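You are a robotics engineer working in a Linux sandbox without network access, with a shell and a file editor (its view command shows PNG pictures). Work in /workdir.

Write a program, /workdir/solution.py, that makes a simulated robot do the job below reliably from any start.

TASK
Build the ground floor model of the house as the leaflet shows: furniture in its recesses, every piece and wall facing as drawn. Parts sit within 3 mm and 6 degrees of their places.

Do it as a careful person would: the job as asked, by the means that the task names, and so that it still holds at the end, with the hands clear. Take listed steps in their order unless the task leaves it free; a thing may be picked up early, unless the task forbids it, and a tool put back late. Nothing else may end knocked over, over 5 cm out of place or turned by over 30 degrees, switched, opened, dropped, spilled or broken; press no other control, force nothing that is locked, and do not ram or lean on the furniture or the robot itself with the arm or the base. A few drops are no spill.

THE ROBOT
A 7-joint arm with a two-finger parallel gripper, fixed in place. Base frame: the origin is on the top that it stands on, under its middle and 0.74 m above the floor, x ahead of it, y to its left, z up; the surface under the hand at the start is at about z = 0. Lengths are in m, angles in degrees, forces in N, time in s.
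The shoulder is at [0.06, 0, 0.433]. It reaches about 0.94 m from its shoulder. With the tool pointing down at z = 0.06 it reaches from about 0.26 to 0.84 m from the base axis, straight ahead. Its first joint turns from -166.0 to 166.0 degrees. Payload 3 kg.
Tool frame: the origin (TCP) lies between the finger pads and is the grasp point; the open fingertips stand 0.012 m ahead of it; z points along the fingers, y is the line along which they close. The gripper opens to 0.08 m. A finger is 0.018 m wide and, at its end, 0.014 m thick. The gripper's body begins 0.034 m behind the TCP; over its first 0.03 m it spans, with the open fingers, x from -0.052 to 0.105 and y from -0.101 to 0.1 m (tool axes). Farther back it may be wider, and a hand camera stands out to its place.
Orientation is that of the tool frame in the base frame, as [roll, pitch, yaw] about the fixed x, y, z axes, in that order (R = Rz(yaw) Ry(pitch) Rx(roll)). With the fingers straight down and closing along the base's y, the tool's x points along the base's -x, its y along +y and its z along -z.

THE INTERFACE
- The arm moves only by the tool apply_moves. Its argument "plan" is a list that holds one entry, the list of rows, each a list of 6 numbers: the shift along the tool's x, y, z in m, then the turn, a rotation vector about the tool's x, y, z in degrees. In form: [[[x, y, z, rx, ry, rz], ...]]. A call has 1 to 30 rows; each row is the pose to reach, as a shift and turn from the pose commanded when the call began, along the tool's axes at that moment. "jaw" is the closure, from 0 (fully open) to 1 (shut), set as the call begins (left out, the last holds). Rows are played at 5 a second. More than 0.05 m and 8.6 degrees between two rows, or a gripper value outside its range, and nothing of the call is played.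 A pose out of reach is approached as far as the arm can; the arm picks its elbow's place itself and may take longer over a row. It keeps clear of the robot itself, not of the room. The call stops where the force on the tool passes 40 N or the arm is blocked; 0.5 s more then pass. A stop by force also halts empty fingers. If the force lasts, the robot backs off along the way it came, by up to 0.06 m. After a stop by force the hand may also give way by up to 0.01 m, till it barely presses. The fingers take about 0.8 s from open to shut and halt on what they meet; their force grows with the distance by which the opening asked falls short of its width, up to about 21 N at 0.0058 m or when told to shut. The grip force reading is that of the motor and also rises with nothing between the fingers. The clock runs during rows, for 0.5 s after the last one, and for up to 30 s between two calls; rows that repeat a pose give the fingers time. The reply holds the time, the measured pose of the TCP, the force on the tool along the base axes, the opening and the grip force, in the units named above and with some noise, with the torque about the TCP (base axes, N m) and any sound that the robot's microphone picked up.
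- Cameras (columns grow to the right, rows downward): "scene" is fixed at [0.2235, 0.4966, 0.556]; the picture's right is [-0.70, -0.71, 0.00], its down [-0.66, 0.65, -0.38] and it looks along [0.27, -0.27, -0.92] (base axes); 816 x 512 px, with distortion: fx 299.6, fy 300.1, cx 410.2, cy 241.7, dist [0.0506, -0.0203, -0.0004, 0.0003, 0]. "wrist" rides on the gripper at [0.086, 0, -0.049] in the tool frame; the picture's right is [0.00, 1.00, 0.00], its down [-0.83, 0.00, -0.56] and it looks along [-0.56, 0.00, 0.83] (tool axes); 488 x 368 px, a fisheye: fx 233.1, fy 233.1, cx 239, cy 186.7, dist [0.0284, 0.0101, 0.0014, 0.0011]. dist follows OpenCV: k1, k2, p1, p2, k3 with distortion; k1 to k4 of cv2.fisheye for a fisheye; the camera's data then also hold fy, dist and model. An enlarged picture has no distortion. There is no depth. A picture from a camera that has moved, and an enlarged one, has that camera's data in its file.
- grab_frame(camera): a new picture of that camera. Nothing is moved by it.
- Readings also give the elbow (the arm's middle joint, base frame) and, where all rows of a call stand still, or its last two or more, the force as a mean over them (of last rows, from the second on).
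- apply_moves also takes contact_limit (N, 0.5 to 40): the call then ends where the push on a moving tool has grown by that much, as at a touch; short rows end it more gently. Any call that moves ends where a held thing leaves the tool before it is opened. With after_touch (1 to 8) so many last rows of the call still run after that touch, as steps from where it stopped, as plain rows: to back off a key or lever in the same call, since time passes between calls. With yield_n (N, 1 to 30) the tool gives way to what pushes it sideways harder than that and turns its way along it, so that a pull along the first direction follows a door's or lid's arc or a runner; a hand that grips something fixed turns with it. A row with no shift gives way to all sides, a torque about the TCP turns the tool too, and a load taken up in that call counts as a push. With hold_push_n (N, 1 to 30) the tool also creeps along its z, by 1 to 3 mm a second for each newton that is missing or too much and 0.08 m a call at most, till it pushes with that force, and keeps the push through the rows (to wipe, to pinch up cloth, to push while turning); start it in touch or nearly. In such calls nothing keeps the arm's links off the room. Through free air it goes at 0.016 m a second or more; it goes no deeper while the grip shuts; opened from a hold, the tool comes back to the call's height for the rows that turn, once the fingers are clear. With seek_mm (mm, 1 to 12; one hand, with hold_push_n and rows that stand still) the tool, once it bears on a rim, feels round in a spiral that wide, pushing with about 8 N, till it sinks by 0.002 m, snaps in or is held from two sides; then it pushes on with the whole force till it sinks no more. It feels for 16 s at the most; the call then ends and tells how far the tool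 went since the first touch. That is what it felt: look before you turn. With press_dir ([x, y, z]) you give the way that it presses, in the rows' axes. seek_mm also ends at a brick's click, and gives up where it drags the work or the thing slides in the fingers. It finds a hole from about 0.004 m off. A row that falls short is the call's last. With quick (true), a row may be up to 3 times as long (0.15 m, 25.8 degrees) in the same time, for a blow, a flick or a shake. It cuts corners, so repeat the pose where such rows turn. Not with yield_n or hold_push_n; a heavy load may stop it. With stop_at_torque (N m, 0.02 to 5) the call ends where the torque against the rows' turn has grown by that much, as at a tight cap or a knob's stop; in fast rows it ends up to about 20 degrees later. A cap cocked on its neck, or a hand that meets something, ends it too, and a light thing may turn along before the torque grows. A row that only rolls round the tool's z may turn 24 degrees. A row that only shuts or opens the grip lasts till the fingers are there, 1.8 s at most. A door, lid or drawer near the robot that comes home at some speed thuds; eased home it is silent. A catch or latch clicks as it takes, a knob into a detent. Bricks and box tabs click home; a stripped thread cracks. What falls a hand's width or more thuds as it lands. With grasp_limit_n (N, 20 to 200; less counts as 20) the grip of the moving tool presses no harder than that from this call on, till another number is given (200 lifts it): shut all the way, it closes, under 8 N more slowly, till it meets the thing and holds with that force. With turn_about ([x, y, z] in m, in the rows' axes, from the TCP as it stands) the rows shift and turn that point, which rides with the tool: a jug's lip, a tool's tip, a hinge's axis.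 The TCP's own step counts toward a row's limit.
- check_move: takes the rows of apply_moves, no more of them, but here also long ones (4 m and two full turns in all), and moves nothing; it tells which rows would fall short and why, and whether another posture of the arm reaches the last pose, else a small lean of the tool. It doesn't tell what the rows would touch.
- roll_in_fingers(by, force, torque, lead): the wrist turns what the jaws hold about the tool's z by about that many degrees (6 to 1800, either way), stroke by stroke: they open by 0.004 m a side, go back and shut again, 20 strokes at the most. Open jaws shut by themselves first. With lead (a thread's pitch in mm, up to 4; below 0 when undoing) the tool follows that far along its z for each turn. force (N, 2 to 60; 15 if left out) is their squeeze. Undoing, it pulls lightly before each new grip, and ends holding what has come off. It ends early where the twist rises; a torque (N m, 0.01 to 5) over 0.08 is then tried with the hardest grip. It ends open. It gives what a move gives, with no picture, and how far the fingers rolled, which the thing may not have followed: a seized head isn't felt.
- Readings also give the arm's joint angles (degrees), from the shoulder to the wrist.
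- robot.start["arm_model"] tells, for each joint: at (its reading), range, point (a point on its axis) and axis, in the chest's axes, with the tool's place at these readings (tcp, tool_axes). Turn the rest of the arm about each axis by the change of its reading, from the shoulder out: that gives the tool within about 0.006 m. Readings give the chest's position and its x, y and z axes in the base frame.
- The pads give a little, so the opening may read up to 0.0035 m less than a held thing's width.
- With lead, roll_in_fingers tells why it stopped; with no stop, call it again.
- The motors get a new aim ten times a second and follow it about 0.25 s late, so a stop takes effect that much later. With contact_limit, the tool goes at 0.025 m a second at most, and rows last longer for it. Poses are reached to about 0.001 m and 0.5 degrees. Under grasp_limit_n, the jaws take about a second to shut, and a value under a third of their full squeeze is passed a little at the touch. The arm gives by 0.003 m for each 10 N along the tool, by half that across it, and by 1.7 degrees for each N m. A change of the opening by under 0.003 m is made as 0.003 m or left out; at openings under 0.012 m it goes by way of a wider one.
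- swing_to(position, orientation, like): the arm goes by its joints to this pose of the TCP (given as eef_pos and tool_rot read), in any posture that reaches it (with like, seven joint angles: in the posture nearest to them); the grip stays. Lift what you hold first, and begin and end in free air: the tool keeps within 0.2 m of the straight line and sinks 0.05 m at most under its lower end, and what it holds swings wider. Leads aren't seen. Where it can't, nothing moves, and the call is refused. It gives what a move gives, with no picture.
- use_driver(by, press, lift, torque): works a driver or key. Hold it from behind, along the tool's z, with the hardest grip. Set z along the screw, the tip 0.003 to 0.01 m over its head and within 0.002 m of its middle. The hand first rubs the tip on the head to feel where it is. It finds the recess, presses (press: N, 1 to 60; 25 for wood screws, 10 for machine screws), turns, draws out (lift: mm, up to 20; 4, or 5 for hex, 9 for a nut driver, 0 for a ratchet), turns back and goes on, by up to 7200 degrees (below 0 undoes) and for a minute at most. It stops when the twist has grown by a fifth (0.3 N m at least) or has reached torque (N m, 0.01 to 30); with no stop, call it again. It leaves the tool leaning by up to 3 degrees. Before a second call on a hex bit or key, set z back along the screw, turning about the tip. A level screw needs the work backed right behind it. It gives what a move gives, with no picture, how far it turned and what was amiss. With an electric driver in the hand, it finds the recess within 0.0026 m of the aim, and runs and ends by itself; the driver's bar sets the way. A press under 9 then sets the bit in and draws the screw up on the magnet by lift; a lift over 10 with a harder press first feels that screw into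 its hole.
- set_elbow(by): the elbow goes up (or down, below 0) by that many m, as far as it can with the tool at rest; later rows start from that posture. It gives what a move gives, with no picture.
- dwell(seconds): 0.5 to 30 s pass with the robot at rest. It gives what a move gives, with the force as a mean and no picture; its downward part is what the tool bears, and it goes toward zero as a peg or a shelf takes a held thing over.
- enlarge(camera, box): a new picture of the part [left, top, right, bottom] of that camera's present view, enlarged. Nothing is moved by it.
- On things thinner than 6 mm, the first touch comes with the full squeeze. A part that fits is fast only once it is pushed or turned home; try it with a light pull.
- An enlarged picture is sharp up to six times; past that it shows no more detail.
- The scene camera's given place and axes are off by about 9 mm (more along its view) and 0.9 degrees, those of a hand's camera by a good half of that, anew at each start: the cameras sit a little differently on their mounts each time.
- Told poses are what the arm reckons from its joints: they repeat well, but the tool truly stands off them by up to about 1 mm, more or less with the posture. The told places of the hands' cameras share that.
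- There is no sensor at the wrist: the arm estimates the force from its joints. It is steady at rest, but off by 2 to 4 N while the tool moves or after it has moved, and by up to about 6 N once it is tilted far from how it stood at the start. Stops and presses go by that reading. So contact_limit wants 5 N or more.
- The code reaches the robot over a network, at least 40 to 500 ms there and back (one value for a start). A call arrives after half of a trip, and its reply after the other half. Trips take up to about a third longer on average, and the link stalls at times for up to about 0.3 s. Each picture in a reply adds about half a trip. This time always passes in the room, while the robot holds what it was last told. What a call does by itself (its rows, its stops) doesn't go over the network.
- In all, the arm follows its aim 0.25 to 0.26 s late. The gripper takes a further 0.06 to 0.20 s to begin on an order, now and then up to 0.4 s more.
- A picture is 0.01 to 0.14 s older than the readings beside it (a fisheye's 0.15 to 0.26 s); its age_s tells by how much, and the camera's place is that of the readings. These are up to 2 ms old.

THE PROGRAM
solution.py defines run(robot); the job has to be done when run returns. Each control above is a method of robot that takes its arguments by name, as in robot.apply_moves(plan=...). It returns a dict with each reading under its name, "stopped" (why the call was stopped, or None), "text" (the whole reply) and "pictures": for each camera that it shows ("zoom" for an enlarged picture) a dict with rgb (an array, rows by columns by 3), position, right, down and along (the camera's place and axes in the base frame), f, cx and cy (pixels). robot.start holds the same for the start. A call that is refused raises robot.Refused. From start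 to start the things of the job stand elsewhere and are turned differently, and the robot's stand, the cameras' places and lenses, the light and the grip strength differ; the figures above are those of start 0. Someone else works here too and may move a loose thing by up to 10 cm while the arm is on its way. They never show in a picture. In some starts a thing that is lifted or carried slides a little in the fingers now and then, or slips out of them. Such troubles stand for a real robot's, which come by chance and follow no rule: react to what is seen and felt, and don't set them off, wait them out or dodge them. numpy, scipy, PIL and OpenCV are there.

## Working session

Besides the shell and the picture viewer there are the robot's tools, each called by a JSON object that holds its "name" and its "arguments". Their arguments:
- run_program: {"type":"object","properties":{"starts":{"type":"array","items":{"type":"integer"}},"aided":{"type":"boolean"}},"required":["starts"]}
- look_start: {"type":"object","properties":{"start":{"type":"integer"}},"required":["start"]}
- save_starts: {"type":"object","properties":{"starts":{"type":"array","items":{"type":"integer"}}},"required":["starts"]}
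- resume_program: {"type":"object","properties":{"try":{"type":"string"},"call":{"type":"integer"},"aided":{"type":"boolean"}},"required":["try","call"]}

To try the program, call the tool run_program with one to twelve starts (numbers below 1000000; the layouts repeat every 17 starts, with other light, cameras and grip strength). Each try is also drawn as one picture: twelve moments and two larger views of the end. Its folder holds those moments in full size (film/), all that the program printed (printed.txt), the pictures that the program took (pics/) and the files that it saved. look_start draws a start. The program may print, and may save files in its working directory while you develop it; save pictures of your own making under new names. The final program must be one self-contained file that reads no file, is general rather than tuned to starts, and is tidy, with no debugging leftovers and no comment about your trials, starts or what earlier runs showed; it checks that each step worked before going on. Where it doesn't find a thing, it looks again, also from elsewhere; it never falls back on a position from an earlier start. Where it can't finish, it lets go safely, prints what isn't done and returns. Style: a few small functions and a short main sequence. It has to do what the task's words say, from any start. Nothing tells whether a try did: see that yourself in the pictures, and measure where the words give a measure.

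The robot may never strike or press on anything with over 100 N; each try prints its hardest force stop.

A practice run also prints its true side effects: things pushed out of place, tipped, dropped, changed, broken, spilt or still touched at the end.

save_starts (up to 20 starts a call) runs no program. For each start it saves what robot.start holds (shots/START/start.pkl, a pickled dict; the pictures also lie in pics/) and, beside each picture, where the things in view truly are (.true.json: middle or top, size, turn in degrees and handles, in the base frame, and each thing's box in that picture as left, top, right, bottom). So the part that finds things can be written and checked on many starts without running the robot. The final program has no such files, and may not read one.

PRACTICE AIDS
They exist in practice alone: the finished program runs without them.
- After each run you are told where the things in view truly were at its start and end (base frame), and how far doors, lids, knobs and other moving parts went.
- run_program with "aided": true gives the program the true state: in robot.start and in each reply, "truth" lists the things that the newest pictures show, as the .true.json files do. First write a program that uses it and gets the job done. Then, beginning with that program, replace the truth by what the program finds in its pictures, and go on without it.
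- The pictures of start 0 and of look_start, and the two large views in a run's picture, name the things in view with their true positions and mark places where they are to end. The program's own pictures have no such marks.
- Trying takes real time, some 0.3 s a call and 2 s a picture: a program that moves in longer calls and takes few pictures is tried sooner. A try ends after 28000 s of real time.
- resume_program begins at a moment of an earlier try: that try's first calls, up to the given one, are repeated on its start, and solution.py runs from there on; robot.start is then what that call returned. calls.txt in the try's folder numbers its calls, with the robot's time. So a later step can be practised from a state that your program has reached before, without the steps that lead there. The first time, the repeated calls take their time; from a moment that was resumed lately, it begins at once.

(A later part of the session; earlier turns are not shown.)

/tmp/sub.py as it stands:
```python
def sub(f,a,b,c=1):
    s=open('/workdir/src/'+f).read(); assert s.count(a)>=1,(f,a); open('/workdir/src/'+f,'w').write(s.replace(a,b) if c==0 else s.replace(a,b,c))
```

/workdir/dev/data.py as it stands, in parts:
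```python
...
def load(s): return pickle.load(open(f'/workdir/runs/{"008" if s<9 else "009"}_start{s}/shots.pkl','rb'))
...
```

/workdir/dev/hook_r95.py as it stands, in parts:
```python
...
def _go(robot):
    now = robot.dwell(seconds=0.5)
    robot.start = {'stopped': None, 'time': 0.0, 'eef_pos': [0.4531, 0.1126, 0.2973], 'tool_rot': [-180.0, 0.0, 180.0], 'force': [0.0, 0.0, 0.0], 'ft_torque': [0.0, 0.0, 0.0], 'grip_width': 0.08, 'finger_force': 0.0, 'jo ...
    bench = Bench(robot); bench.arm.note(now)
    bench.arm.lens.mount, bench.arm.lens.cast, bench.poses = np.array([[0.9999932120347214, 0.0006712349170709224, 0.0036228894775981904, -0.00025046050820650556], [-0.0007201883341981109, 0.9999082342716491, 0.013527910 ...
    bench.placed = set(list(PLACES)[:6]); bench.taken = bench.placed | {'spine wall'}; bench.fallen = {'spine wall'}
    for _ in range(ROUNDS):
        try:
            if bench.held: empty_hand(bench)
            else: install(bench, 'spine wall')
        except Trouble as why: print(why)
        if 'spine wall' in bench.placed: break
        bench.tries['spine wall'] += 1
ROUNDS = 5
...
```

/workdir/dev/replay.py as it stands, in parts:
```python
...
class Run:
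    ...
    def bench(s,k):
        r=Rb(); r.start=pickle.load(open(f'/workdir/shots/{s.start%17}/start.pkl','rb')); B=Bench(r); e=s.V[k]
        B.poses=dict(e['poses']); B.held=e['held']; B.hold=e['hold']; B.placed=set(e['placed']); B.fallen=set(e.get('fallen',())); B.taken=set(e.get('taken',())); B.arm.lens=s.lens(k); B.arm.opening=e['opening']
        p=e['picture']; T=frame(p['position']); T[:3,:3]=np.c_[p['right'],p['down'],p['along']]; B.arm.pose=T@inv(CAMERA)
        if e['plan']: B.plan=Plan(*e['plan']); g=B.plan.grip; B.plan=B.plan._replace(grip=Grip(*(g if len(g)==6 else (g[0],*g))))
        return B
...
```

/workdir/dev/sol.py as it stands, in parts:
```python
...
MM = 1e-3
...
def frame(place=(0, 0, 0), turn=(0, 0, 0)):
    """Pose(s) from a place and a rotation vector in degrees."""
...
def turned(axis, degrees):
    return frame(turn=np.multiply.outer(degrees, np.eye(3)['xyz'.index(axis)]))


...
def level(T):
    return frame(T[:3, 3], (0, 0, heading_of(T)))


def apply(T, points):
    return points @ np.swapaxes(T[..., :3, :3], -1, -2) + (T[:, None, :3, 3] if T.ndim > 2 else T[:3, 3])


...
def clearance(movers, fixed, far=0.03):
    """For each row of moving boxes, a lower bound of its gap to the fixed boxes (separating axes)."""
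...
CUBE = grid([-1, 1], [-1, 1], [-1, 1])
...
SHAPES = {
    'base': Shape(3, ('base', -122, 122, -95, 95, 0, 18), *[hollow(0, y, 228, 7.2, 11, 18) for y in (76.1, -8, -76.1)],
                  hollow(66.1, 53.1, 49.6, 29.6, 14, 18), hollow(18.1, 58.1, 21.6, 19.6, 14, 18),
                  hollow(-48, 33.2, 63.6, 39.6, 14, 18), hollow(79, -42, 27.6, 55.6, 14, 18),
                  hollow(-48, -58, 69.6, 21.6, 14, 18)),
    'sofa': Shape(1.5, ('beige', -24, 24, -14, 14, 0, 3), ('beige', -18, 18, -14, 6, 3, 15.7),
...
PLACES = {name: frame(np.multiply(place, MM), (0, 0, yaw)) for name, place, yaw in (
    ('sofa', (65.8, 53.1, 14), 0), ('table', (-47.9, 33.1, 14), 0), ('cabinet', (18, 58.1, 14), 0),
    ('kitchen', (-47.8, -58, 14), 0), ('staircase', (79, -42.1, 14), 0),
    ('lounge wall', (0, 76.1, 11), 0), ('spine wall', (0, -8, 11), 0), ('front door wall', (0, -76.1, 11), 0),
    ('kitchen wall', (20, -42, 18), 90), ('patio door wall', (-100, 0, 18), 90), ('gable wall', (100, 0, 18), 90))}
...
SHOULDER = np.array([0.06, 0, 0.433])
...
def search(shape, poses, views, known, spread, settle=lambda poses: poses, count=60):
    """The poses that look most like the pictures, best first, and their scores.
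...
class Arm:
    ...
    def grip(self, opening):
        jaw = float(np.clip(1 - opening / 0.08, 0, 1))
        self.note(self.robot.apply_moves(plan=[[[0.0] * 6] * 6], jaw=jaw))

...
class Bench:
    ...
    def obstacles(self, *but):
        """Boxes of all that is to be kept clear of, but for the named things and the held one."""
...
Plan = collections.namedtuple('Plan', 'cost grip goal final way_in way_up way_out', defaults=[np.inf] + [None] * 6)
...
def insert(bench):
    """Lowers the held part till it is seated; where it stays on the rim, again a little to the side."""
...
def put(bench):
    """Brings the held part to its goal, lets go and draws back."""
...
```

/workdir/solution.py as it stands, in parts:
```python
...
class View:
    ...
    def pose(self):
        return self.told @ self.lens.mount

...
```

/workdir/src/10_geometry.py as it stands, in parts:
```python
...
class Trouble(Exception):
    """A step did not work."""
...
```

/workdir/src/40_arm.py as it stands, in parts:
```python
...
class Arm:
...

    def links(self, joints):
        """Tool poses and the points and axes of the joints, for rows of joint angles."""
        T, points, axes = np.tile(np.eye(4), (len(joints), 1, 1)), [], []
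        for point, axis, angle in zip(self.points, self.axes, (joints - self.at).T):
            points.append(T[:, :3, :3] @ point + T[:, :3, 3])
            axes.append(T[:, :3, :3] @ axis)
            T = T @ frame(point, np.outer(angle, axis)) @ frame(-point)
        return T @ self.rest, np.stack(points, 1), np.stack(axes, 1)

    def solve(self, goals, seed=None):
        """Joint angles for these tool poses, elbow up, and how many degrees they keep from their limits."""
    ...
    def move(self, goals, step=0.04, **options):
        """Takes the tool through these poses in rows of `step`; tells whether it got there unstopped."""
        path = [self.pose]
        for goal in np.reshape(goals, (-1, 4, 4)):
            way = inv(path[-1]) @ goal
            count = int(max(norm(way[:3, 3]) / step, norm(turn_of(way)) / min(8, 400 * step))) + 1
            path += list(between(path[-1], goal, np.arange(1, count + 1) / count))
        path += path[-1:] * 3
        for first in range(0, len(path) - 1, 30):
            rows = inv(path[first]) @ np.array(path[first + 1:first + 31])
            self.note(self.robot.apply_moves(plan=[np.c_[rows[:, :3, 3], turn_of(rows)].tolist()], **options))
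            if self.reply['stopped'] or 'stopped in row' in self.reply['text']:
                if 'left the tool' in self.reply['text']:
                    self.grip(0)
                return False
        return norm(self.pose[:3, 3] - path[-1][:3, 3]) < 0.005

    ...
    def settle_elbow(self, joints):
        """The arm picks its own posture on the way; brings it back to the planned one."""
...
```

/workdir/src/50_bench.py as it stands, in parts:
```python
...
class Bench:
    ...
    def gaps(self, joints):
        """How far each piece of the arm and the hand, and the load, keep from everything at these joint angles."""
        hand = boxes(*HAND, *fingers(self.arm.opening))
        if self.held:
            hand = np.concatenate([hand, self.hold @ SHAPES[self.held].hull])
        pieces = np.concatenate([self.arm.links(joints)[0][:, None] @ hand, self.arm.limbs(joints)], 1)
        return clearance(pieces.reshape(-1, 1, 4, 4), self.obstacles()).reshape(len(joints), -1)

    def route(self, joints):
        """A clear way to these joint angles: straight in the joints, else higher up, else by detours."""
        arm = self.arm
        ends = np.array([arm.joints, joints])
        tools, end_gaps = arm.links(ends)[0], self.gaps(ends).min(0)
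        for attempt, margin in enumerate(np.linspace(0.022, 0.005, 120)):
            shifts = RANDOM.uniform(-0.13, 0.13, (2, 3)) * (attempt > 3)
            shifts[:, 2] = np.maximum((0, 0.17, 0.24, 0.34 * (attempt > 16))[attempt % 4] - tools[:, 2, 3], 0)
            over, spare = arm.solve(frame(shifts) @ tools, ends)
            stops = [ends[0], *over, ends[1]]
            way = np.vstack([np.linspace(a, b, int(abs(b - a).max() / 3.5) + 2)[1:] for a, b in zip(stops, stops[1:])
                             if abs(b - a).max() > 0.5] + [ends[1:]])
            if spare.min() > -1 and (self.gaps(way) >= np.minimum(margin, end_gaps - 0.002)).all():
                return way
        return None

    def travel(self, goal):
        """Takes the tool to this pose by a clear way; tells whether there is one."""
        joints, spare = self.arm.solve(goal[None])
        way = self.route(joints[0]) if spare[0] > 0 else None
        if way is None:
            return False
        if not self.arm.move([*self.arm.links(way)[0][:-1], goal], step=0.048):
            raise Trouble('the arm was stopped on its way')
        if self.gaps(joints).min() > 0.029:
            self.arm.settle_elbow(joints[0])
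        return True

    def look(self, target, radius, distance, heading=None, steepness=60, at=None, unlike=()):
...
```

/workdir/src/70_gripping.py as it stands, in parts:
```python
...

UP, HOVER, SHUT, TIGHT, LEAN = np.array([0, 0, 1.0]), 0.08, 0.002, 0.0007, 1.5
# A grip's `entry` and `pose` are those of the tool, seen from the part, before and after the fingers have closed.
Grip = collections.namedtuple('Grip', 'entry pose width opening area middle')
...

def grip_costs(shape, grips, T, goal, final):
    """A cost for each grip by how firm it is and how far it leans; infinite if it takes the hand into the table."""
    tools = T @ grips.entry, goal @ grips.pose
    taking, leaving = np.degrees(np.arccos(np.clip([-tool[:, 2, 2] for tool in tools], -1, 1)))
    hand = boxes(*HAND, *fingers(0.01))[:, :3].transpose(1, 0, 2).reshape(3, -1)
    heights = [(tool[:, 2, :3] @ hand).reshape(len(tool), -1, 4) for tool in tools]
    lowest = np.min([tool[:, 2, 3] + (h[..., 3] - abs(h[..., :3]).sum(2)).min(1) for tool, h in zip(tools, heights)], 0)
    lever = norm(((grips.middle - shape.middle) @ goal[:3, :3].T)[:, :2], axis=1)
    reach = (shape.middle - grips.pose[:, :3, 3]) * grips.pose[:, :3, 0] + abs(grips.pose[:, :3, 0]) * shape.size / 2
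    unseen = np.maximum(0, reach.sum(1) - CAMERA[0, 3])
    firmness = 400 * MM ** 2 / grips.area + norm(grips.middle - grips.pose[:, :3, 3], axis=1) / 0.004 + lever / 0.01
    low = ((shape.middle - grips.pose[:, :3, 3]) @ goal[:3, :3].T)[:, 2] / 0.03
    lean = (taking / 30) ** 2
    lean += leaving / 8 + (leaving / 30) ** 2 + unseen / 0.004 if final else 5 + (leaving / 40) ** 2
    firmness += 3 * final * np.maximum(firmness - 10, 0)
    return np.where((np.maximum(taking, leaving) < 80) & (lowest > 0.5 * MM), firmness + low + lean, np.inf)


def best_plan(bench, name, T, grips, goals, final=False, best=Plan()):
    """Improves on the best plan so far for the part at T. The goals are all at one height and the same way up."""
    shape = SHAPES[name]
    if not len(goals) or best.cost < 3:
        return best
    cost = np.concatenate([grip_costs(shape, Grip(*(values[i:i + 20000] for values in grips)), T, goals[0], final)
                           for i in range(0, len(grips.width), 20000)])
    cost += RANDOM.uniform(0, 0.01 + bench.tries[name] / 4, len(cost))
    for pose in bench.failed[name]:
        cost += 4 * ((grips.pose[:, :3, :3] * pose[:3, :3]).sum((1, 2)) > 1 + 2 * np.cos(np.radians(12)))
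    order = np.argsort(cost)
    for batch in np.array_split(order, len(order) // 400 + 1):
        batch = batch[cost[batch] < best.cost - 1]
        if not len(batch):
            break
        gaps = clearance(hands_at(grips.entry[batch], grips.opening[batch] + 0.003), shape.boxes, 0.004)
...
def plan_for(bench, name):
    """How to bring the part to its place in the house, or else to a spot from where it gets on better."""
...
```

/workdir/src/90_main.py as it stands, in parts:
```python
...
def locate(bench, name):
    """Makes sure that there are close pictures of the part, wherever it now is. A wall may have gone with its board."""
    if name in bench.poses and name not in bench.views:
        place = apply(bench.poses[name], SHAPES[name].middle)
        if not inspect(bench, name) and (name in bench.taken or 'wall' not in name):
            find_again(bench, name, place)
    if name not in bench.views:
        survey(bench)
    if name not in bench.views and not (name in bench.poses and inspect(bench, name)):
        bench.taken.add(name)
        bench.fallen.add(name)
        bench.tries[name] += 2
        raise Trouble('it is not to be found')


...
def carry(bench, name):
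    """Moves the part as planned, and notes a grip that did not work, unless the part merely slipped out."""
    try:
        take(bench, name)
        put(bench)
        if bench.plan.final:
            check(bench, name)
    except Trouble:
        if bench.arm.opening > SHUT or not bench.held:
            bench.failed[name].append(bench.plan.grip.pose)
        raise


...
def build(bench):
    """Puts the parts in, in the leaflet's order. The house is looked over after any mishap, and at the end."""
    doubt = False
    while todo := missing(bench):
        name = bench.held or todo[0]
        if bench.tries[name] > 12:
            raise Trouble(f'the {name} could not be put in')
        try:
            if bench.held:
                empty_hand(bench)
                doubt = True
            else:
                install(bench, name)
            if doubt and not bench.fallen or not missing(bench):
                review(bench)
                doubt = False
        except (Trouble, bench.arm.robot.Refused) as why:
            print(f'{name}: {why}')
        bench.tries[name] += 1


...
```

```bash
cd /workdir && python3 - <<'E'
import sys; sys.path.insert(0,'/tmp')
from sub import sub
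sub('70_gripping.py','''def grip_costs(shape, grips, T, goal, final):
    """A cost for each grip by how firm it is and how far it leans; infinite if it takes the hand into the table."""
    tools = T @ grips.entry, goal @ grips.pose
''','''def grip_costs(name, grips, T, goal, final):
    """A cost for each grip by how firm it is and how far it leans; infinite if it takes the hand into the table."""
    shape, tools = SHAPES[name], (T @ grips.entry, goal @ grips.pose)
''')
sub('70_gripping.py','''    return np.where((np.maximum(taking, leaving) < 80) & (lowest > 0.5 * MM), firmness + low + lean, np.inf)
''','''    fine = (np.maximum(taking, leaving) < (WALL_TILT if 'wall' in name else 80)) & (lowest > 0.5 * MM)
    return np.where(fine, firmness + low + lean, np.inf)
''')
sub('70_gripping.py','grip_costs(shape, Grip(','grip_costs(name, Grip(')
sub('70_gripping.py','UP, HOVER, SHUT, TIGHT, LEAN = np.array([0, 0, 1.0]), 0.08, 0.002, 0.0007, 1.5','UP, HOVER, SHUT, TIGHT, LEAN, WALL_TILT = np.array([0, 0, 1.0]), 0.08, 0.002, 0.0007, 1.5, 70')
E
./build
cat > /tmp/chain.py <<'E'
import sys,time; sys.path.insert(0,'/workdir/dev')
from replay import *
lim=float(sys.argv[1]); sol.WALL_TILT=lim
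rng=np.random.default_rng(int(sys.argv[2])); N=int(sys.argv[3])
runs=sorted(glob.glob('/workdir/runs/02[4-5]*'))
def tilt(T): return round(np.degrees(np.arccos(np.clip(-T[2,2],-1,1))))
walls=list(PLACES)[5:]
for name in (sys.argv[4].split(',') if len(sys.argv)>4 else walls):
    for trial in range(N):
        d=runs[rng.integers(len(runs))]; R=Run(d.split('/')[-1])
        ks=[k for k,e in enumerate(R.V[:-1]) if R.V[k+1]['held']==name and not e['held']]
        if not ks: continue
        B=R.bench(ks[0]); B.fallen={name}; B.taken.add(name); sh=SHAPES[name]
        while True:
            lf=level(B.poses['leaflet']); p=lf@frame((rng.uniform(-.35,.35),rng.uniform(-.5,-.15),0.003))
            T=p@turned('z',rng.uniform(0,360))@turned('x',rng.choice([90,-90]))@frame(-sh.middle)
            c=apply(inv(lf)@T@sh.hull[0],CUBE)
            if clearance((T@sh.hull)[None],B.obstacles(name)[1:],.1)[0]>.01 and c[:,1].min()>-.56 and 0.3<norm(p[:2,3]-SHOULDER[:2])<.68: break
        B.poses[name]=T; out=[]; t=time.process_time()
        for step in range(5):
            pl=plan_for(B,name)
            if not pl.grip: out.append('NONE'); break
            goal=B.poses['base']@pl.goal
            out.append('%s %d/%d w%.0f a%d c%.0f'%('F' if pl.final else 'up' if goal[2,2]>.9 else 'flat',tilt(B.poses[name]@pl.grip.pose),tilt(goal@pl.grip.pose),pl.grip.width*1e3,pl.grip.area*1e6,pl.cost))
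            if pl.final: break
            B.poses[name]=goal; B.fallen=set(); B.tries[name]+=1
        print(lim,name,d[-7:],(apply(T,sh.middle)[:2]*1e3).round(),' | '.join(out),'%.0fs'%(time.process_time()-t),flush=True)
E
(timeout 560 python3 /tmp/chain.py 70 1 5 > /tmp/ch70.txt 2>&1 &) ; timeout 560 python3 /tmp/chain.py 60 1 5 > /tmp/ch60.txt 2>&1; cat /tmp/ch70.txt /tmp/ch60.txt
```

```text
70.0 lounge wall _start8 [739. -26.] flat 0/0 w63 a72 c15 | up 22/68 w27 a28 c48 | F 8/7 w6 a352 c7 37s
70.0 lounge wall _start2 [388.  26.] flat 0/0 w63 a72 c15 | up 52/38 w27 a32 c49 | F 0/0 w6 a359 c5 30s
70.0 lounge wall _start2 [648.  49.] up 45/45 w27 a40 c40 | F 0/0 w6 a296 c6 9s
70.0 lounge wall _start3 [319. 322.] up 52/38 w27 a32 c39 | F 0/0 w6 a359 c5 9s
70.0 lounge wall start12 [416.  50.] up 52/38 w27 a32 c41 | F 0/0 w6 a296 c6 9s
70.0 spine wall start14 [467. -26.] up 52/38 w55 a44 c35 | F 0/0 w6 a280 c5 17s
70.0 spine wall start14 [647. -30.] up 52/38 w55 a44 c34 | F 0/0 w6 a272 c5 7s
70.0 spine wall _start8 [575.  17.] up 22/68 w55 a75 c28 | F 0/0 w6 a280 c5 8s
70.0 spine wall _start1 [516. 465.] up 22/68 w55 a92 c27 | F 0/0 w6 a280 c5 10s
70.0 spine wall _start3 [320. 228.] flat 0/0 w63 a72 c15 | up 22/68 w55 a28 c42 | F 0/0 w6 a359 c5 29s
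70.0 front door wall _start3 [562. 427.] up 52/38 w60 a32 c31 | F 8/8 w6 a216 c7 27s
70.0 front door wall _start1 [421. 397.] up 52/38 w60 a32 c30 | F 0/0 w6 a280 c5 12s
70.0 front door wall _start8 [655. -16.] up 22/68 w53 a75 c28 | F 0/0 w6 a359 c9 18s
70.0 front door wall _start2 [448.  57.] flat 0/0 w63 a72 c16 | up 52/38 w60 a32 c38 | F 0/0 w6 a272 c6 23s
70.0 front door wall _start6 [598.  42.] up 23/68 w53 a56 c31 | F 0/0 w6 a263 c5 9s
70.0 kitchen wall _start2 [649. 117.] flat 0/0 w56 a72 c17 | up 52/38 w35 a32 c39 | F 0/0 w6 a216 c2 62s
70.0 kitchen wall _start3 [311. 222.] up 22/68 w35 a75 c25 | F 0/0 w6 a216 c2 14s
70.0 kitchen wall start15 [110. 367.] up 52/38 w35 a44 c29 | F 0/0 w6 a216 c2 14s
70.0 kitchen wall _start9 [588.  82.] up 22/68 w35 a75 c25 | F 0/0 w6 a216 c2 15s
70.0 kitchen wall start16 [655. 127.] flat 0/0 w56 a72 c18 | up 22/68 w35 a28 c35 | F 0/0 w6 a216 c2 42s
70.0 patio door wall start16 [553.  26.] flat 0/0 w56 a56 c18 | up 22/68 w32 a28 c40 | F 0/0 w6 a260 c3 33s
70.0 patio door wall _start9 [413.  26.] flat 0/0 w56 a56 c18 | up 22/68 w32 a28 c40 | F 15/15 w6 a263 c8 19s
70.0 gable wall start12 [359.  95.] flat 0/0 w56 a72 c17 | up 52/38 w43 a32 c47 | F 8/8 w6 a359 c6 42s
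70.0 gable wall _start9 [647.  33.] flat 0/0 w56 a72 c15 | up 52/38 w43 a32 c46 | F 8/8 w6 a359 c6 23s
70.0 gable wall start16 [543.  15.] up 52/38 w43 a32 c39 | F 8/8 w6 a359 c6 9s
70.0 gable wall start12 [489.  43.] up 52/38 w43 a32 c40 | F 0/0 w6 a359 c7 13s
60.0 lounge wall _start8 [739. -26.] flat 0/0 w63 a72 c15 | up 52/38 w27 a32 c48 | F 8/7 w6 a352 c7 37s
60.0 lounge wall _start2 [388.  26.] flat 0/0 w63 a72 c15 | up 52/38 w27 a32 c49 | F 0/0 w6 a359 c5 29s
60.0 lounge wall _start2 [648.  49.] up 45/45 w27 a40 c40 | F 0/0 w6 a296 c6 9s
60.0 lounge wall _start3 [319. 322.] up 52/38 w27 a32 c39 | F 0/0 w6 a359 c5 9s
60.0 lounge wall start12 [416.  50.] up 52/38 w27 a32 c41 | F 0/0 w6 a296 c6 9s
60.0 spine wall start14 [467. -26.] up 52/38 w55 a44 c35 | F 0/0 w6 a280 c5 17s
60.0 spine wall start14 [647. -30.] up 52/38 w55 a44 c34 | F 0/0 w6 a272 c5 7s
60.0 spine wall _start8 [575.  17.] up 52/38 w55 a52 c32 | F 0/0 w6 a280 c5 8s
60.0 spine wall _start1 [516. 465.] flat 0/0 w63 a72 c16 | up 52/38 w55 a32 c43 | F 0/0 w6 a280 c5 24s
60.0 spine wall _start3 [320. 228.] flat 0/0 w63 a72 c15 | up 52/38 w55 a32 c42 | F 0/0 w6 a359 c5 26s
60.0 front door wall _start3 [562. 427.] up 52/38 w60 a32 c31 | F 8/8 w6 a232 c7 28s
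60.0 front door wall _start1 [421. 397.] up 52/38 w60 a32 c30 | F 0/0 w6 a272 c5 11s
60.0 front door wall _start8 [655. -16.] up 52/38 w60 a32 c31 | F 0/0 w6 a359 c9 18s
60.0 front door wall _start2 [448.  57.] flat 0/0 w63 a72 c16 | up 52/38 w60 a32 c38 | F 0/0 w6 a280 c5 23s
60.0 front door wall _start6 [598.  42.] up 52/38 w60 a32 c33 | F 0/0 w6 a244 c5 8s
60.0 kitchen wall _start2 [649. 117.] flat 0/0 w56 a72 c17 | up 52/38 w35 a32 c39 | F 0/0 w6 a216 c2 61s
60.0 kitchen wall _start3 [311. 222.] up 52/38 w35 a44 c30 | F 0/0 w6 a216 c2 14s
60.0 kitchen wall start15 [110. 367.] up 52/38 w35 a44 c29 | F 0/0 w6 a216 c2 14s
60.0 kitchen wall _start9 [588.  82.] up 52/38 w35 a44 c29 | F 0/0 w6 a216 c2 14s
60.0 kitchen wall start16 [655. 127.] flat 0/0 w56 a72 c18 | up 52/38 w35 a32 c39 | F 0/0 w6 a216 c2 40s
60.0 patio door wall start16 [553.  26.] flat 0/0 w56 a56 c18 | up 52/38 w32 a32 c44 | F 0/0 w6 a280 c3 33s
60.0 patio door wall _start9 [413.  26.] flat 0/0 w56 a56 c18 | up 52/38 w32 a32 c45 | F 15/15 w6 a248 c8 18s
60.0 gable wall start12 [359.  95.] flat 0/0 w56 a72 c17 | up 52/38 w43 a32 c47 | F 8/8 w6 a359 c6 39s
60.0 gable wall _start9 [647.  33.] flat 0/0 w56 a72 c15 | up 52/38 w43 a20 c52 | F 8/8 w6 a359 c6 22s
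60.0 gable wall start16 [543.  15.] up 52/38 w43 a32 c39 | F 8/8 w6 a359 c6 9s
60.0 gable wall start12 [489.  43.] up 52/38 w43 a32 c40 | F 0/0 w6 a359 c7 13s
```

```bash
cd /workdir && cat runs/035_start95/log.txt | cut -c1-220 | head -120; grep -il "reach\|limit" runs/0[23]*/log.txt | head; python3 - <<'E'
import pickle
L=pickle.load(open('/workdir/runs/035_start95/log.pkl','rb'))
for e in L['events']:
    if 'reach' in e[3] or 'short' in e[3]: print(e)
E
```

```text
>> spine wall call 1 real 559
  recognise spine wall [0, 1] 0.61 0.46 [541.5  45.5   2.8] yaw 67.9 tilt 90.2
  seated False
  plan spine wall PARK c37.7 tilt 15 75 w55.0 o62.0 a32 [86. 13. 44.] in [12. -5. 48.] up [ 0.  0. 50.] 19s
    #9 apply_moves {'jaw': 0.16249999999999998} F [-2.0, 0.3, -1.4] w66.5   
    fit approach spine wall v [2] q 0.86 [ 0.2  0.5  0.3 -0.1 -0.1  0.1]
    fit approach spine wall v [2, 0, 1] q 0.81 [ 0.   0.2  0.  -0.  -0.   0. ]
    #12 apply_moves {'contact_limit': 8} F [0.6, -1.5, 0.7] w66.5   
    #13 apply_moves {'jaw': 1.0} F [-0.3, 0.4, 0.6] w53.9   
   peek w53.9 36.5 [-0.3, 0.4, 0.6] [0.08, -0.1, -0.03]
    #15 apply_moves {} F [-0.5, -0.2, -0.7] w0.0 [   9.1   -5.3   54.1    2.6 -126.4 -126.3] stopped in row 8: the held thing left the tool; the commanded pose is now the measured one 
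    #16 apply_moves {'jaw': 1.0} F [-0.2, 0.0, -0.7] w0.0 [   9.2   -5.2   53.8    2.6 -126.4 -126.3]  
  !! take the hand is empty
  !! install the hand is empty
  recognise spine wall [6, 7] 0.56 0.40 [543.   44.    2.9] yaw 67.9 tilt 90.1
  find_again spine wall True [585. 120.  66.] cpu 7
>> spine wall call 30 real 627
  seated False
  plan spine wall PARK c35.6 tilt 15 75 w55.0 o62.0 a48 [86. 12. 44.] in [12. -5. 48.] up [ 0.  0. 50.] 9s
    #31 apply_moves {'jaw': 0.16249999999999998} F [1.0, 1.4, -0.1] w67.3   
    fit approach spine wall v [8] q 0.85 [ 0.2  0.5 -0.2  0.  -0.  -0. ]
    fit approach spine wall v [8, 6, 7] q 0.76 [-0.   0.3 -0.1 -0.   0.  -0. ]
    #34 apply_moves {'contact_limit': 8} F [-0.5, 0.5, -0.2] w67.3   
    #35 apply_moves {'jaw': 1.0} F [-0.2, 0.6, -0.4] w53.9   
   peek w53.9 37.0 [-0.2, 0.6, -0.4] [-0.1, 0.12, -0.06]
   peek w53.9 37.6 [-0.2, 0.0, -1.0] [0.0, -0.03, -0.21]
    #40 apply_moves {} F [-0.3, 0.0, 1.8] w0.0 [ -4.6   0.2 129.5   1.8   4.3   1.6] heard: thud stopped in row 21: the held thing left the tool; the commanded pose is now the 
    #41 apply_moves {'jaw': 1.0} F [-0.4, 0.1, 1.8] w0.0 [ -4.6   0.1 129.6   1.6   4.3   1.6]  
  !! put the arm was stopped on its way
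  !! install the arm was stopped on its way
  recognise spine wall [13, 14] 0.60 0.43 [473.6  53.5   3. ] yaw -125.5 tilt 90.1
  find_again spine wall True [498. -18. 167.] cpu 7
>> spine wall call 52 real 681
  seated False
  plan spine wall PARK c48.6 tilt 53 38 w55.0 o62.0 a20 [86. 13. 42.] in [-32.  23.  30.] up [ 0.  0. 50.] 10s
    #53 apply_moves {'jaw': 0.16249999999999998} F [0.9, 0.1, -0.2] w67.3   
    fit approach spine wall v [15] q 0.85 [-0.1  0.1 -0.3 -0.1  0.   0. ]
    fit approach spine wall v [15, 13, 14] q 0.80 [-0.   0.3 -0.2  0.1  0.   0. ]
    #57 apply_moves {'contact_limit': 8} F [-0.2, -3.5, -0.5] w67.3   
    #58 apply_moves {'jaw': 1.0} F [-0.1, -3.5, -0.5] w54.1   
   peek w54.1 37.5 [-0.1, -3.5, -0.5] [0.02, -0.06, 0.31]
   peek w54.1 36.5 [0.5, -2.6, -3.3] [0.04, -0.11, 0.0]
    #63 apply_moves {} F [-1.3, -1.8, -2.2] w53.9 [183.   61.1 199.5  55.9 -59.6 -15.8] out of reach, approached as far as the arm can: row 10 (row 10: joint 5, 6 at its end (1 i 
    #64 apply_moves {} F [-0.3, -1.5, -2.2] w53.9 [164.1  89.7 186.5  51.8 -45.6  -7.5] out of reach, approached as far as the arm can: row 7 (row 7: joint 5, 6 at its end (1 is  
  !! put the arm was stopped on its way
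  !! install the arm was stopped on its way
real 155 cpu 57 mem 426
runs/020_start19/log.txt
runs/020_start21/log.txt
runs/020_start23/log.txt
runs/020_start26/log.txt
runs/020_start28/log.txt
runs/020_start41/log.txt
runs/021_start31/log.txt
runs/021_start32/log.txt
runs/021_start33/log.txt
runs/021_start34/log.txt
(63, 'apply_moves', {}, "time: 1331.6\neef_pos: [0.5335, -0.1269, 0.2674]\ntool_rot: [135.1, -32.2, -15.9]\nforce: [-1.3, -1.8, -2.2]\nft_torque: [0.03, 0.11, 0.06]\ngrip_width: 0.0539\nfinger_force: 36.0\njoint angles: [63.1, 66.7, -74.1, 113.2, -163.4, -32.7, 26.0]\nelbow: [0.266, 0.2309, 0.5371]\nout of reach, approached as far as the arm can: row 10 (row 10: joint 5, 6 at its end (1 is at the shoulder); short by 0.004 m and 5.0 degrees)\njoints allow a turn about the tool's z of: [90.0, -230.0]\nchest position: [-0.0, 0.0001, 0.4331]\nchest axes: [[1.0, 0.0, 0.0], [0.0, 1.0, 0.0], [0.0, 0.0, 1.0]]")
(64, 'apply_moves', {}, "time: 1333.6\neef_pos: [0.5756, -0.1272, 0.2593]\ntool_rot: [142.8, -21.8, -8.7]\nforce: [-0.3, -1.5, -2.2]\nft_torque: [-0.2, 0.11, 0.09]\ngrip_width: 0.0539\nfinger_force: 36.3\njoint angles: [51.3, 56.1, -65.9, 105.3, -164.8, -32.7, 9.3]\nelbow: [0.2939, 0.1719, 0.581]\nout of reach, approached as far as the arm can: row 7 (row 7: joint 5, 6 at its end (1 is at the shoulder); short by 0.028 m and 1.0 degrees)\njoints allow a turn about the tool's z of: [110.0, -210.0]\nchest position: [-0.0, 0.0001, 0.4331]\nchest axes: [[1.0, -0.0001, 0.0], [0.0001, 1.0, 0.0], [0.0, 0.0, 1.0]]")
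```

```bash
cd /workdir && python3 - <<'E'
import pickle,re,glob
L=pickle.load(open('/workdir/runs/035_start95/log.pkl','rb'))
for e in L['events'][-16:]:
    t=e[3]; print(e[0],e[1],e[2],re.search(r'eef_pos: (.*)',t)[1],re.search(r'tool_rot: (.*)',t)[1],re.search(r'joint angles: (.*)',t)[1])
E
grep -c "out of reach" runs/0[23]*/log.txt | grep -v ":0"; tail -20 runs/035_start95/calls.txt | cut -c1-200
```

```text
42 apply_moves {} [0.4469, -0.0177, 0.2698] [179.9, -14.1, -179.9] [27.7, -4.7, -30.4, 148.1, -3.7, 50.2, 0.4]
43 swing_to {} [0.4468, -0.0178, 0.27] [179.9, -14.1, -179.9] [0.5, -4.1, -2.9, 148.1, -0.9, 50.1, -1.8]
44 dwell {'seconds': 0.5} [0.4469, -0.0178, 0.2701] [179.9, -14.1, -179.9] [0.5, -4.1, -3.0, 148.1, -0.9, 50.1, -1.8]
46 apply_moves {} [0.5372, -0.0326, 0.2611] [176.6, -0.1, -80.0] [-1.1, 5.8, -2.6, 139.1, -1.0, 38.5, -102.9]
47 apply_moves {} [0.5925, -0.0432, 0.2557] [-179.7, -4.1, -15.1] [-8.2, 11.9, 3.5, 133.5, -2.3, 30.6, -167.7]
49 apply_moves {} [0.566, 0.0523, 0.1821] [179.9, 6.0, 0.4] [-3.6, 21.3, 9.0, 131.1, -5.1, 33.9, -171.1]
51 apply_moves {} [0.4508, -0.0359, 0.1809] [-179.6, 6.0, -104.7] [-3.3, 7.4, -0.2, 157.0, 22.9, 15.1, -100.9]
53 apply_moves {'jaw': 0.16249999999999998} [0.4508, -0.0358, 0.1809] [-179.6, 6.0, -105.1] [-3.3, 7.5, -0.2, 157.0, 23.0, 15.0, -100.5]
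54 apply_moves {} [0.3309, -0.0235, 0.0785] [154.1, -39.1, -50.7] [51.3, 33.5, -32.7, 156.7, -68.0, 27.5, -30.1]
55 apply_moves {} [0.3821, 0.012, 0.0461] [179.5, -52.4, -35.1] [64.2, 47.2, -31.1, 150.7, -126.8, 37.3, 29.9]
57 apply_moves {'contact_limit': 8} [0.4162, -0.0114, 0.0161] [-179.9, -52.7, -35.3] [57.3, 54.3, -29.9, 143.5, -132.8, 38.3, 33.3]
58 apply_moves {'jaw': 1.0} [0.4162, -0.0113, 0.016] [-179.8, -52.7, -35.4] [57.2, 54.3, -29.9, 143.5, -132.9, 38.3, 33.4]
60 apply_moves {} [0.416, -0.0111, 0.0664] [180.0, -52.7, -35.2] [61.1, 45.0, -36.0, 149.6, -133.9, 36.1, 29.1]
62 apply_moves {} [0.5283, -0.1272, 0.2651] [145.9, -48.3, -17.0] [74.9, 62.6, -86.2, 136.7, -114.7, -11.4, -18.2]
63 apply_moves {} [0.5335, -0.1269, 0.2674] [135.1, -32.2, -15.9] [63.1, 66.7, -74.1, 113.2, -163.4, -32.7, 26.0]
64 apply_moves {} [0.5756, -0.1272, 0.2593] [142.8, -21.8, -8.7] [51.3, 56.1, -65.9, 105.3, -164.8, -32.7, 9.3]
runs/035_start95/log.txt:2
422 1259.9 s enlarge
423 1266.9 s apply_moves
424 1272.2 s apply_moves
425 1272.3 s enlarge
426 1279.1 s apply_moves
427 1279.2 s enlarge
428 1286.3 s apply_moves
429 1286.5 s enlarge
430 1301.2 s apply_moves
431 1307.9 s apply_moves
432 1312.7 s apply_moves
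433 1312.9 s enlarge
434 1316.5 s apply_moves
435 1318.6 s apply_moves
436 1318.7 s enlarge
437 1321.5 s apply_moves
438 1321.6 s enlarge
439 1328.9 s apply_moves
440 1331.6 s apply_moves
441 1333.6 s apply_moves
```

```bash
cd /workdir && python3 - <<'E'
import pickle,re,glob,collections
C=collections.Counter(); ex={}
for d in sorted(glob.glob('runs/*/log.pkl')):
    try: L=pickle.load(open(d,'rb'))
    except Exception as e: continue
    for e in L['events']:
        for l in e[3].split('\n'):
            if re.match(r'(time|eef_pos|tool_rot|force|mean force|ft_torque|grip_width|finger_force|joint angles|elbow|chest)',l): continue
            k=re.sub(r'-?\d+\.?\d*','N',l)[:170]; C[k]+=1; ex.setdefault(k,set()).add(d[5:-8])
for k,c in C.most_common(): print(c,k,sorted(ex[k])[:4])
E
```

```text
15321 joints allow a turn about the tool's z of: [N, N] ['011_start10', '015_start10', '015_start3', '016_start0']
685 stopped in row N: the force on the tool changed by as much as was asked; the commanded pose now lies on the row's line, as far along as the tool got ['011_start10', '015_start10', '015_start3', '016_start0']
569 stops so far: N, the hardest at N N ['018_start25', '024_start15']
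26 stopped in row N: the held thing left the tool; the commanded pose is now the measured one ['016_start0', '016_start10', '018_start29', '020_start19']
21 heard: thud ['016_start0', '016_start10', '017_start0', '017_start10']
7 out of reach, approached as far as the arm can: row N (row N: the arm would meet the robot's body; short by N m and N degrees) ['018_start18', '018_start25']
2 stopped in row N: the force on the tool passed its limit at N N (the readings are from after the stop); the commanded pose is now the measured one ['018_start25', '024_start15']
2 out of reach, approached as far as the arm can: row N (row N: joint N, N at its end (N is at the shoulder); short by N m and N degrees) ['035_start95']
```

```bash
cd /workdir && python3 - <<'E'
import pickle,re,glob,collections
for d in ('018_start18','018_start25','024_start15'):
    L=pickle.load(open(f'runs/{d}/log.pkl','rb'))
    E=L['events']
    for i,e in enumerate(E):
        if 'out of reach' in e[3] or 'passed its limit' in e[3]:
            t=e[3]; print(d,e[0],e[2],re.search(r'eef_pos: (.*)',t)[1],re.search(r'joint angles: (.*)',t)[1],[l[:170] for l in t.split('\n') if 'reach' in l or 'passed' in l])
E
grep -n -B6 -A12 "passed its limit" runs/024_start15/log.txt | cut -c1-200 | head -50
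```

```text
018_start18 253 {} [0.2567, -0.0063, 0.0744] [-1.5, 23.8, -1.6, 164.8, 108.3, 25.2, -19.0] ["out of reach, approached as far as the arm can: row 6 (row 6: the arm would meet the robot's body; short by 0.006 m and 0.0 degrees)"]
018_start18 254 {} [0.2567, -0.0063, 0.0744] [-1.5, 23.7, -1.6, 164.8, 108.3, 25.2, -19.0] ["out of reach, approached as far as the arm can: row 1 (row 1: the arm would meet the robot's body; short by 0.007 m and 0.0 degrees)"]
018_start25 170 {} [0.1773, -0.0104, 0.0306] [-3.0, 41.5, 3.1, 156.7, -26.5, 36.4, 12.5] ["out of reach, approached as far as the arm can: row 1 (row 1: the arm would meet the robot's body; short by 0.003 m and 0.0 degrees)"]
018_start25 171 {} [0.1773, -0.0104, 0.0306] [-3.0, 41.5, 3.1, 156.7, -26.5, 36.4, 12.5] ["out of reach, approached as far as the arm can: row 1 (row 1: the arm would meet the robot's body; short by 0.008 m and 0.0 degrees)"]
018_start25 172 {} [0.1774, -0.0103, 0.0316] [-3.0, 41.3, 3.1, 156.8, -26.4, 36.5, 12.5] ["out of reach, approached as far as the arm can: row 1 (row 1: the arm would meet the robot's body; short by 0.012 m and 0.0 degrees)"]
018_start25 173 {} [0.1798, -0.0096, 0.0184] [-2.6, 44.2, 2.8, 154.7, -26.8, 35.9, 12.3] ['stopped in row 3: the force on the tool passed its limit at 41 N (the readings are from after the stop); the commanded pose is now the measured one']
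018_start25 174 {} [0.1795, -0.0097, 0.0379] [-3.3, 39.9, 3.7, 157.2, -26.0, 37.7, 11.5] ["out of reach, approached as far as the arm can: row 3 (row 3: the arm would meet the robot's body; short by 0.004 m and 0.0 degrees)"]
018_start25 175 {} [0.1857, -0.0141, 0.147] [-6.4, 12.2, 10.1, 167.2, -16.0, 54.3, 2.8] ["out of reach, approached as far as the arm can: row 9 (row 9: the arm would meet the robot's body; short by 0.012 m and 0.0 degrees)"]
024_start15 661 {} [0.3089, 0.334, 0.1855] [42.7, 9.2, 9.6, 152.7, -3.5, 18.5, -39.1] ['stopped in row 16: the force on the tool passed its limit at 42 N (the readings are from after the stop); the commanded pose is now the measured one']
449-  plan gable wall final c3.6 tilt 9 0 w6.0 o13.0 a359 [12.  0. 48.] in [ 7.  0. 49.] up [ 0.  0. 50.] 11s
450-    #653 apply_moves {'jaw': 0.7125} F [-0.3, -0.5, -1.2] w22.8   
451-    fit approach gable wall v [132] q 0.87 [ 0.5 -0.   0.6 -0.5  0.2  0.1]
452-    fit approach gable wall v [132, 130, 131] q 0.80 [ 0.  -0.1  0.3 -0.4 -0.1  0.1]
453-    #658 apply_moves {'contact_limit': 8} F [-0.1, -0.2, 1.0] w22.8   
454-    #659 apply_moves {'jaw': 1.0} F [-1.5, -0.1, 1.2] w5.7   
455:    #661 apply_moves {} F [7.6, 2.9, 0.9] w20.9 [ 56.  119.7 120.1  -0.6   0.1   0.9] stopped in row 16: the force on the tool passed its limit at 42 N (the readings are from a 
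456-  !! put the arm was stopped on its way
457-  !! install the arm was stopped on its way
458-  !! put the arm was stopped on its way
459-  !! empty_hand the arm was stopped on its way
460-    fit sight gable wall v [133] q 0.33 [ 0.3  1.3 -0.1  0.  -0.1  0.1]
461-    fit best fit_held gable wall v [133] q 0.64 [ 31.2   0.   -3.5  -0.5 -25.2   0.1]
462-    #669 apply_moves {'contact_limit': 7} F [0.0, 0.3, 1.2] w5.5 [-0.4  1.1 15.4  0.2  0.3  0.4]  
463-    fit sight gable wall v [134] q 0.52 [ 0.1  0.2  0.7  0.2 -0.2  0.1]
464-    fit best fit_held gable wall v [134] q 0.66 [ 3.9  0.8  3.1  1.  -2.2  0.1]
465-    #671 apply_moves {'contact_limit': 6} F [0.0, 1.4, 0.4] w5.5 [ 0.2 -0.1 -1.2  0.3 -0.1  0.1] stopped in row 14: touch 
466-    #672 apply_moves {'jaw': 0.8375} F [0.8, -0.9, -0.2] w12.6   
467-    fit best review rack v [135, 136] q 0.50 [ 2.7 -4.8  0.8  0.3 -0.1 -1.9]
```

```bash
cd /workdir && python3 - <<'E'
import sys; sys.path.insert(0,'/tmp')
from sub import sub
sub('40_arm.py','''            if self.reply['stopped'] or 'stopped in row' in self.reply['text']:
                if 'left the tool' in self.reply['text']:
                    self.grip(0)
''','''            if self.reply['stopped'] or self.told('stopped in row') or self.told('out of reach'):
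                if self.told('left the tool'):
                    self.grip(0)
''')
sub('40_arm.py','''    def links(self, joints):
''','''    def told(self, words):
        return words in self.reply['text']

    def links(self, joints):
''')
sub('50_bench.py','''        joints, spare = self.arm.solve(goal[None])
        way = self.route(joints[0]) if spare[0] > 0 else None
        if way is None:
            return False
        if not self.arm.move([*self.arm.links(way)[0][:-1], goal], step=0.048):
            raise Trouble('the arm was stopped on its way')
        if self.gaps(joints).min() > 0.029:
            self.arm.settle_elbow(joints[0])
        return True
''','''        arm = self.arm
        joints, spare = arm.solve(goal[None])
        for _ in range(3):
            way = self.route(joints[0]) if spare[0] > 0 else None
            if way is None:
                return False
            arrived = arm.move([*arm.links(way)[0][:-1], goal], step=0.048)
            if not arrived and not arm.told('at its end'):
                break
            posture = joints if arrived else arm.solve(arm.pose[None])[0]
            if self.gaps(posture).min() > 0.029:
                arm.settle_elbow(posture[0])
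            if arrived:
                return True
        raise Trouble('the arm was stopped on its way')
''')
sub('50_bench.py','''"""Takes the tool to this pose by a clear way; tells whether there is one."""''','''"""Takes the tool to this pose by a clear way, anew if a joint comes to its end; tells whether there is one."""''')
sub('70_gripping.py','0.01 + bench.tries[name] / 4','0.01 + min(bench.tries[name] / 4, 3)')
sub('90_main.py','bench.tries[name] += 2','bench.tries[name] += 6')
sub('90_main.py','bench.tries[name] > 12','bench.tries[name] > 30')
sub('90_main.py','''and notes a grip that did not work, unless the part merely slipped out."""''','''and notes a grip that did not work; a firm one is not blamed for a slip."""''')
sub('90_main.py','if bench.arm.opening > SHUT or not bench.held:','if bench.arm.opening > SHUT or not bench.held or not bench.plan.final:')
E
./build; awk 'length>120' solution.py; sed -n 1,30p src/10_geometry.py; grep -n "told" src/*.py; sed -n 425,441p runs/035_start95/calls.txt | head -3; python3 - <<'E'
import pickle
L=pickle.load(open('/workdir/runs/035_start95/log.pkl','rb'))
for v in L['views'][-3:]: print(v['why'],v['held'],v['plan'] and v['plan'][3])
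E
```

```text
"""Builds the ground floor of the house model.

Every thing is a set of coloured blocks whose edges are fitted to enlarged pictures of the hand camera.
Poses are 4 x 4 matrices in the base frame; a box is a pose whose axes are scaled to its half sizes.
"""
import collections
import functools
import itertools

import cv2
import numpy as np
from numpy.linalg import inv, norm
from scipy.optimize import least_squares
from scipy.spatial.transform import Rotation

MM = 1e-3
RANDOM = np.random.default_rng(0)


class Trouble(Exception):
    """A step did not work."""


# ---------------------------------------------------------------- geometry

def in_batches(size):
    """Makes a function work through the rows of its first argument batch by batch, which saves memory."""
    def batched(function):
        return lambda rows, *rest: np.concatenate([function(rows[i:i + size], *rest)
                                                   for i in range(0, len(rows) or 1, size)])
src/30_vision.py:7:        self.told = frame(picture['position'])
src/30_vision.py:8:        self.told[:3, :3] = Rotation.from_matrix(np.c_[picture['right'], picture['down'], picture['along']]).as_matrix()
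src/30_vision.py:11:        self.hand = self.told @ inv(CAMERA) @ boxes(HAND[0], *fingers(opening, 0.6))
src/30_vision.py:17:        return self.told @ self.lens.mount
src/30_vision.py:212:    """How the hand camera differs from what is told: its seat on the mount, and its colour cast."""
src/30_vision.py:219:        told = np.array([view.told for view in views])
src/30_vision.py:220:        seen = inv(told @ self.mount) @ poses
src/30_vision.py:224:            off = inv(flat @ frame(x[6:9] * MM, x[9:])) @ told @ frame(x[:3] * MM, x[3:6]) @ seen
src/40_arm.py:23:    def told(self, words):
src/40_arm.py:75:            if self.reply['stopped'] or self.told('stopped in row') or self.told('out of reach'):
src/40_arm.py:76:                if self.told('left the tool'):
src/40_arm.py:106:        self.pose = view.told @ inv(CAMERA)
src/50_bench.py:83:            if not arrived and not arm.told('at its end'):
425 1272.3 s enlarge
426 1279.1 s apply_moves
427 1279.2 s enlarge
approach None False
lift spine wall False
lift spine wall False
```

```bash
cd /workdir && sed -i 's/def told(self, words)/def reports(self, words)/; s/self\.told(/self.reports(/g' src/40_arm.py && sed -i "s/arm\.told(/arm.reports(/" src/50_bench.py && python3 - <<'E'
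import pickle, numpy as np, re
L=pickle.load(open('/workdir/runs/035_start95/log.pkl','rb'))
v=L['views'][-1]
def lit(x):
    if isinstance(x,np.ndarray): return 'np.array(%r)'%x.tolist()
    if isinstance(x,(tuple,list)): return '('+', '.join(lit(y) for y in x)+',)'
    return repr(x.item() if hasattr(x,'item') else x)
s=open('dev/hook_r95.py').read()
a=s.index('def _go'); b=s.index('    for _ in range(ROUNDS)')
body=s[a:b]+'''    p=%s
    bench.plan=Plan(p[0],Grip(*p[1]),*p[2:]); bench.held='spine wall'; bench.hold=%s
    try: put(bench)
    except Trouble as why: print(why)
'''%(lit(v['plan']),lit(v['hold']))+s[b:]
open('dev/hook_r95b.py','w').write('\n\n'+body)
E
./build log r95b; awk 'length>120' dev/sol.py
```

```text
(no output)
```

{"name": "resume_program", "arguments": {"try": "035_start95", "call": 438, "aided": true}}

```text
start 95: the program ran to its end; ended at 1536 s after 69 calls; force stops 0; side effects: none; picture: runs/036_start95/film.png
truly, at the start (base frame, m): model base middle [0.467, 0.317, 0.009], turned -179.0 degrees; front door wall middle [0.127, 0.294, 0.04], turned 0.0 degrees; spine wall middle [0.127, 0.344, 0.04], turned 0.0 degrees; lounge wall middle [0.127, 0.394, 0.04], turned 0.0 degrees; kitchen wall middle [0.755, 0.3, 0.036], turned 0.0 degrees; patio door wall middle [0.755, 0.35, 0.036], turned 0.0 degrees; gable wall middle [0.755, 0.4, 0.036], turned 0.0 degrees; model table middle [0.232, 0.244, 0.023], turned 144.0 degrees; model kitchen middle [0.317, 0.12, 0.017], turned 77.0 degrees; model cabinet middle [0.728, 0.252, 0.037], turned -143.0 degrees; model sofa middle [0.719, 0.126, 0.017], turned 85.0 degrees; model staircase middle [0.783, 0.152, 0.031], turned 158.0 degrees
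truly, at the end (base frame, m): model base middle [0.467, 0.317, 0.009], turned -179.0 degrees; front door wall middle [0.127, 0.294, 0.04], turned 0.0 degrees; spine wall middle [0.466, 0.326, 0.043], turned -179.0 degrees; lounge wall middle [0.468, 0.241, 0.043], turned -179.0 degrees; kitchen wall middle [0.755, 0.3, 0.036], turned 0.0 degrees; patio door wall middle [0.755, 0.35, 0.036], turned 0.0 degrees; gable wall middle [0.755, 0.4, 0.036], turned 0.0 degrees; model table middle [0.515, 0.285, 0.029], turned -179.0 degrees; model kitchen middle [0.514, 0.376, 0.031], turned 1.0 degrees; model cabinet middle [0.449, 0.259, 0.043], turned -179.0 degrees; model sofa middle [0.401, 0.264, 0.031], turned -179.0 degrees; model staircase middle [0.387, 0.358, 0.04], turned -179.0 degrees; leaflet middle [0.502, 0.561, 0.133], turned 6.0 degrees; parts board middle [0.755, 0.295, 0.009], turned 0.0 degrees; parts board middle [0.127, 0.289, 0.009], turned 0.0 degrees
the hand is empty
spine wall: it has slipped out of the fingers
```

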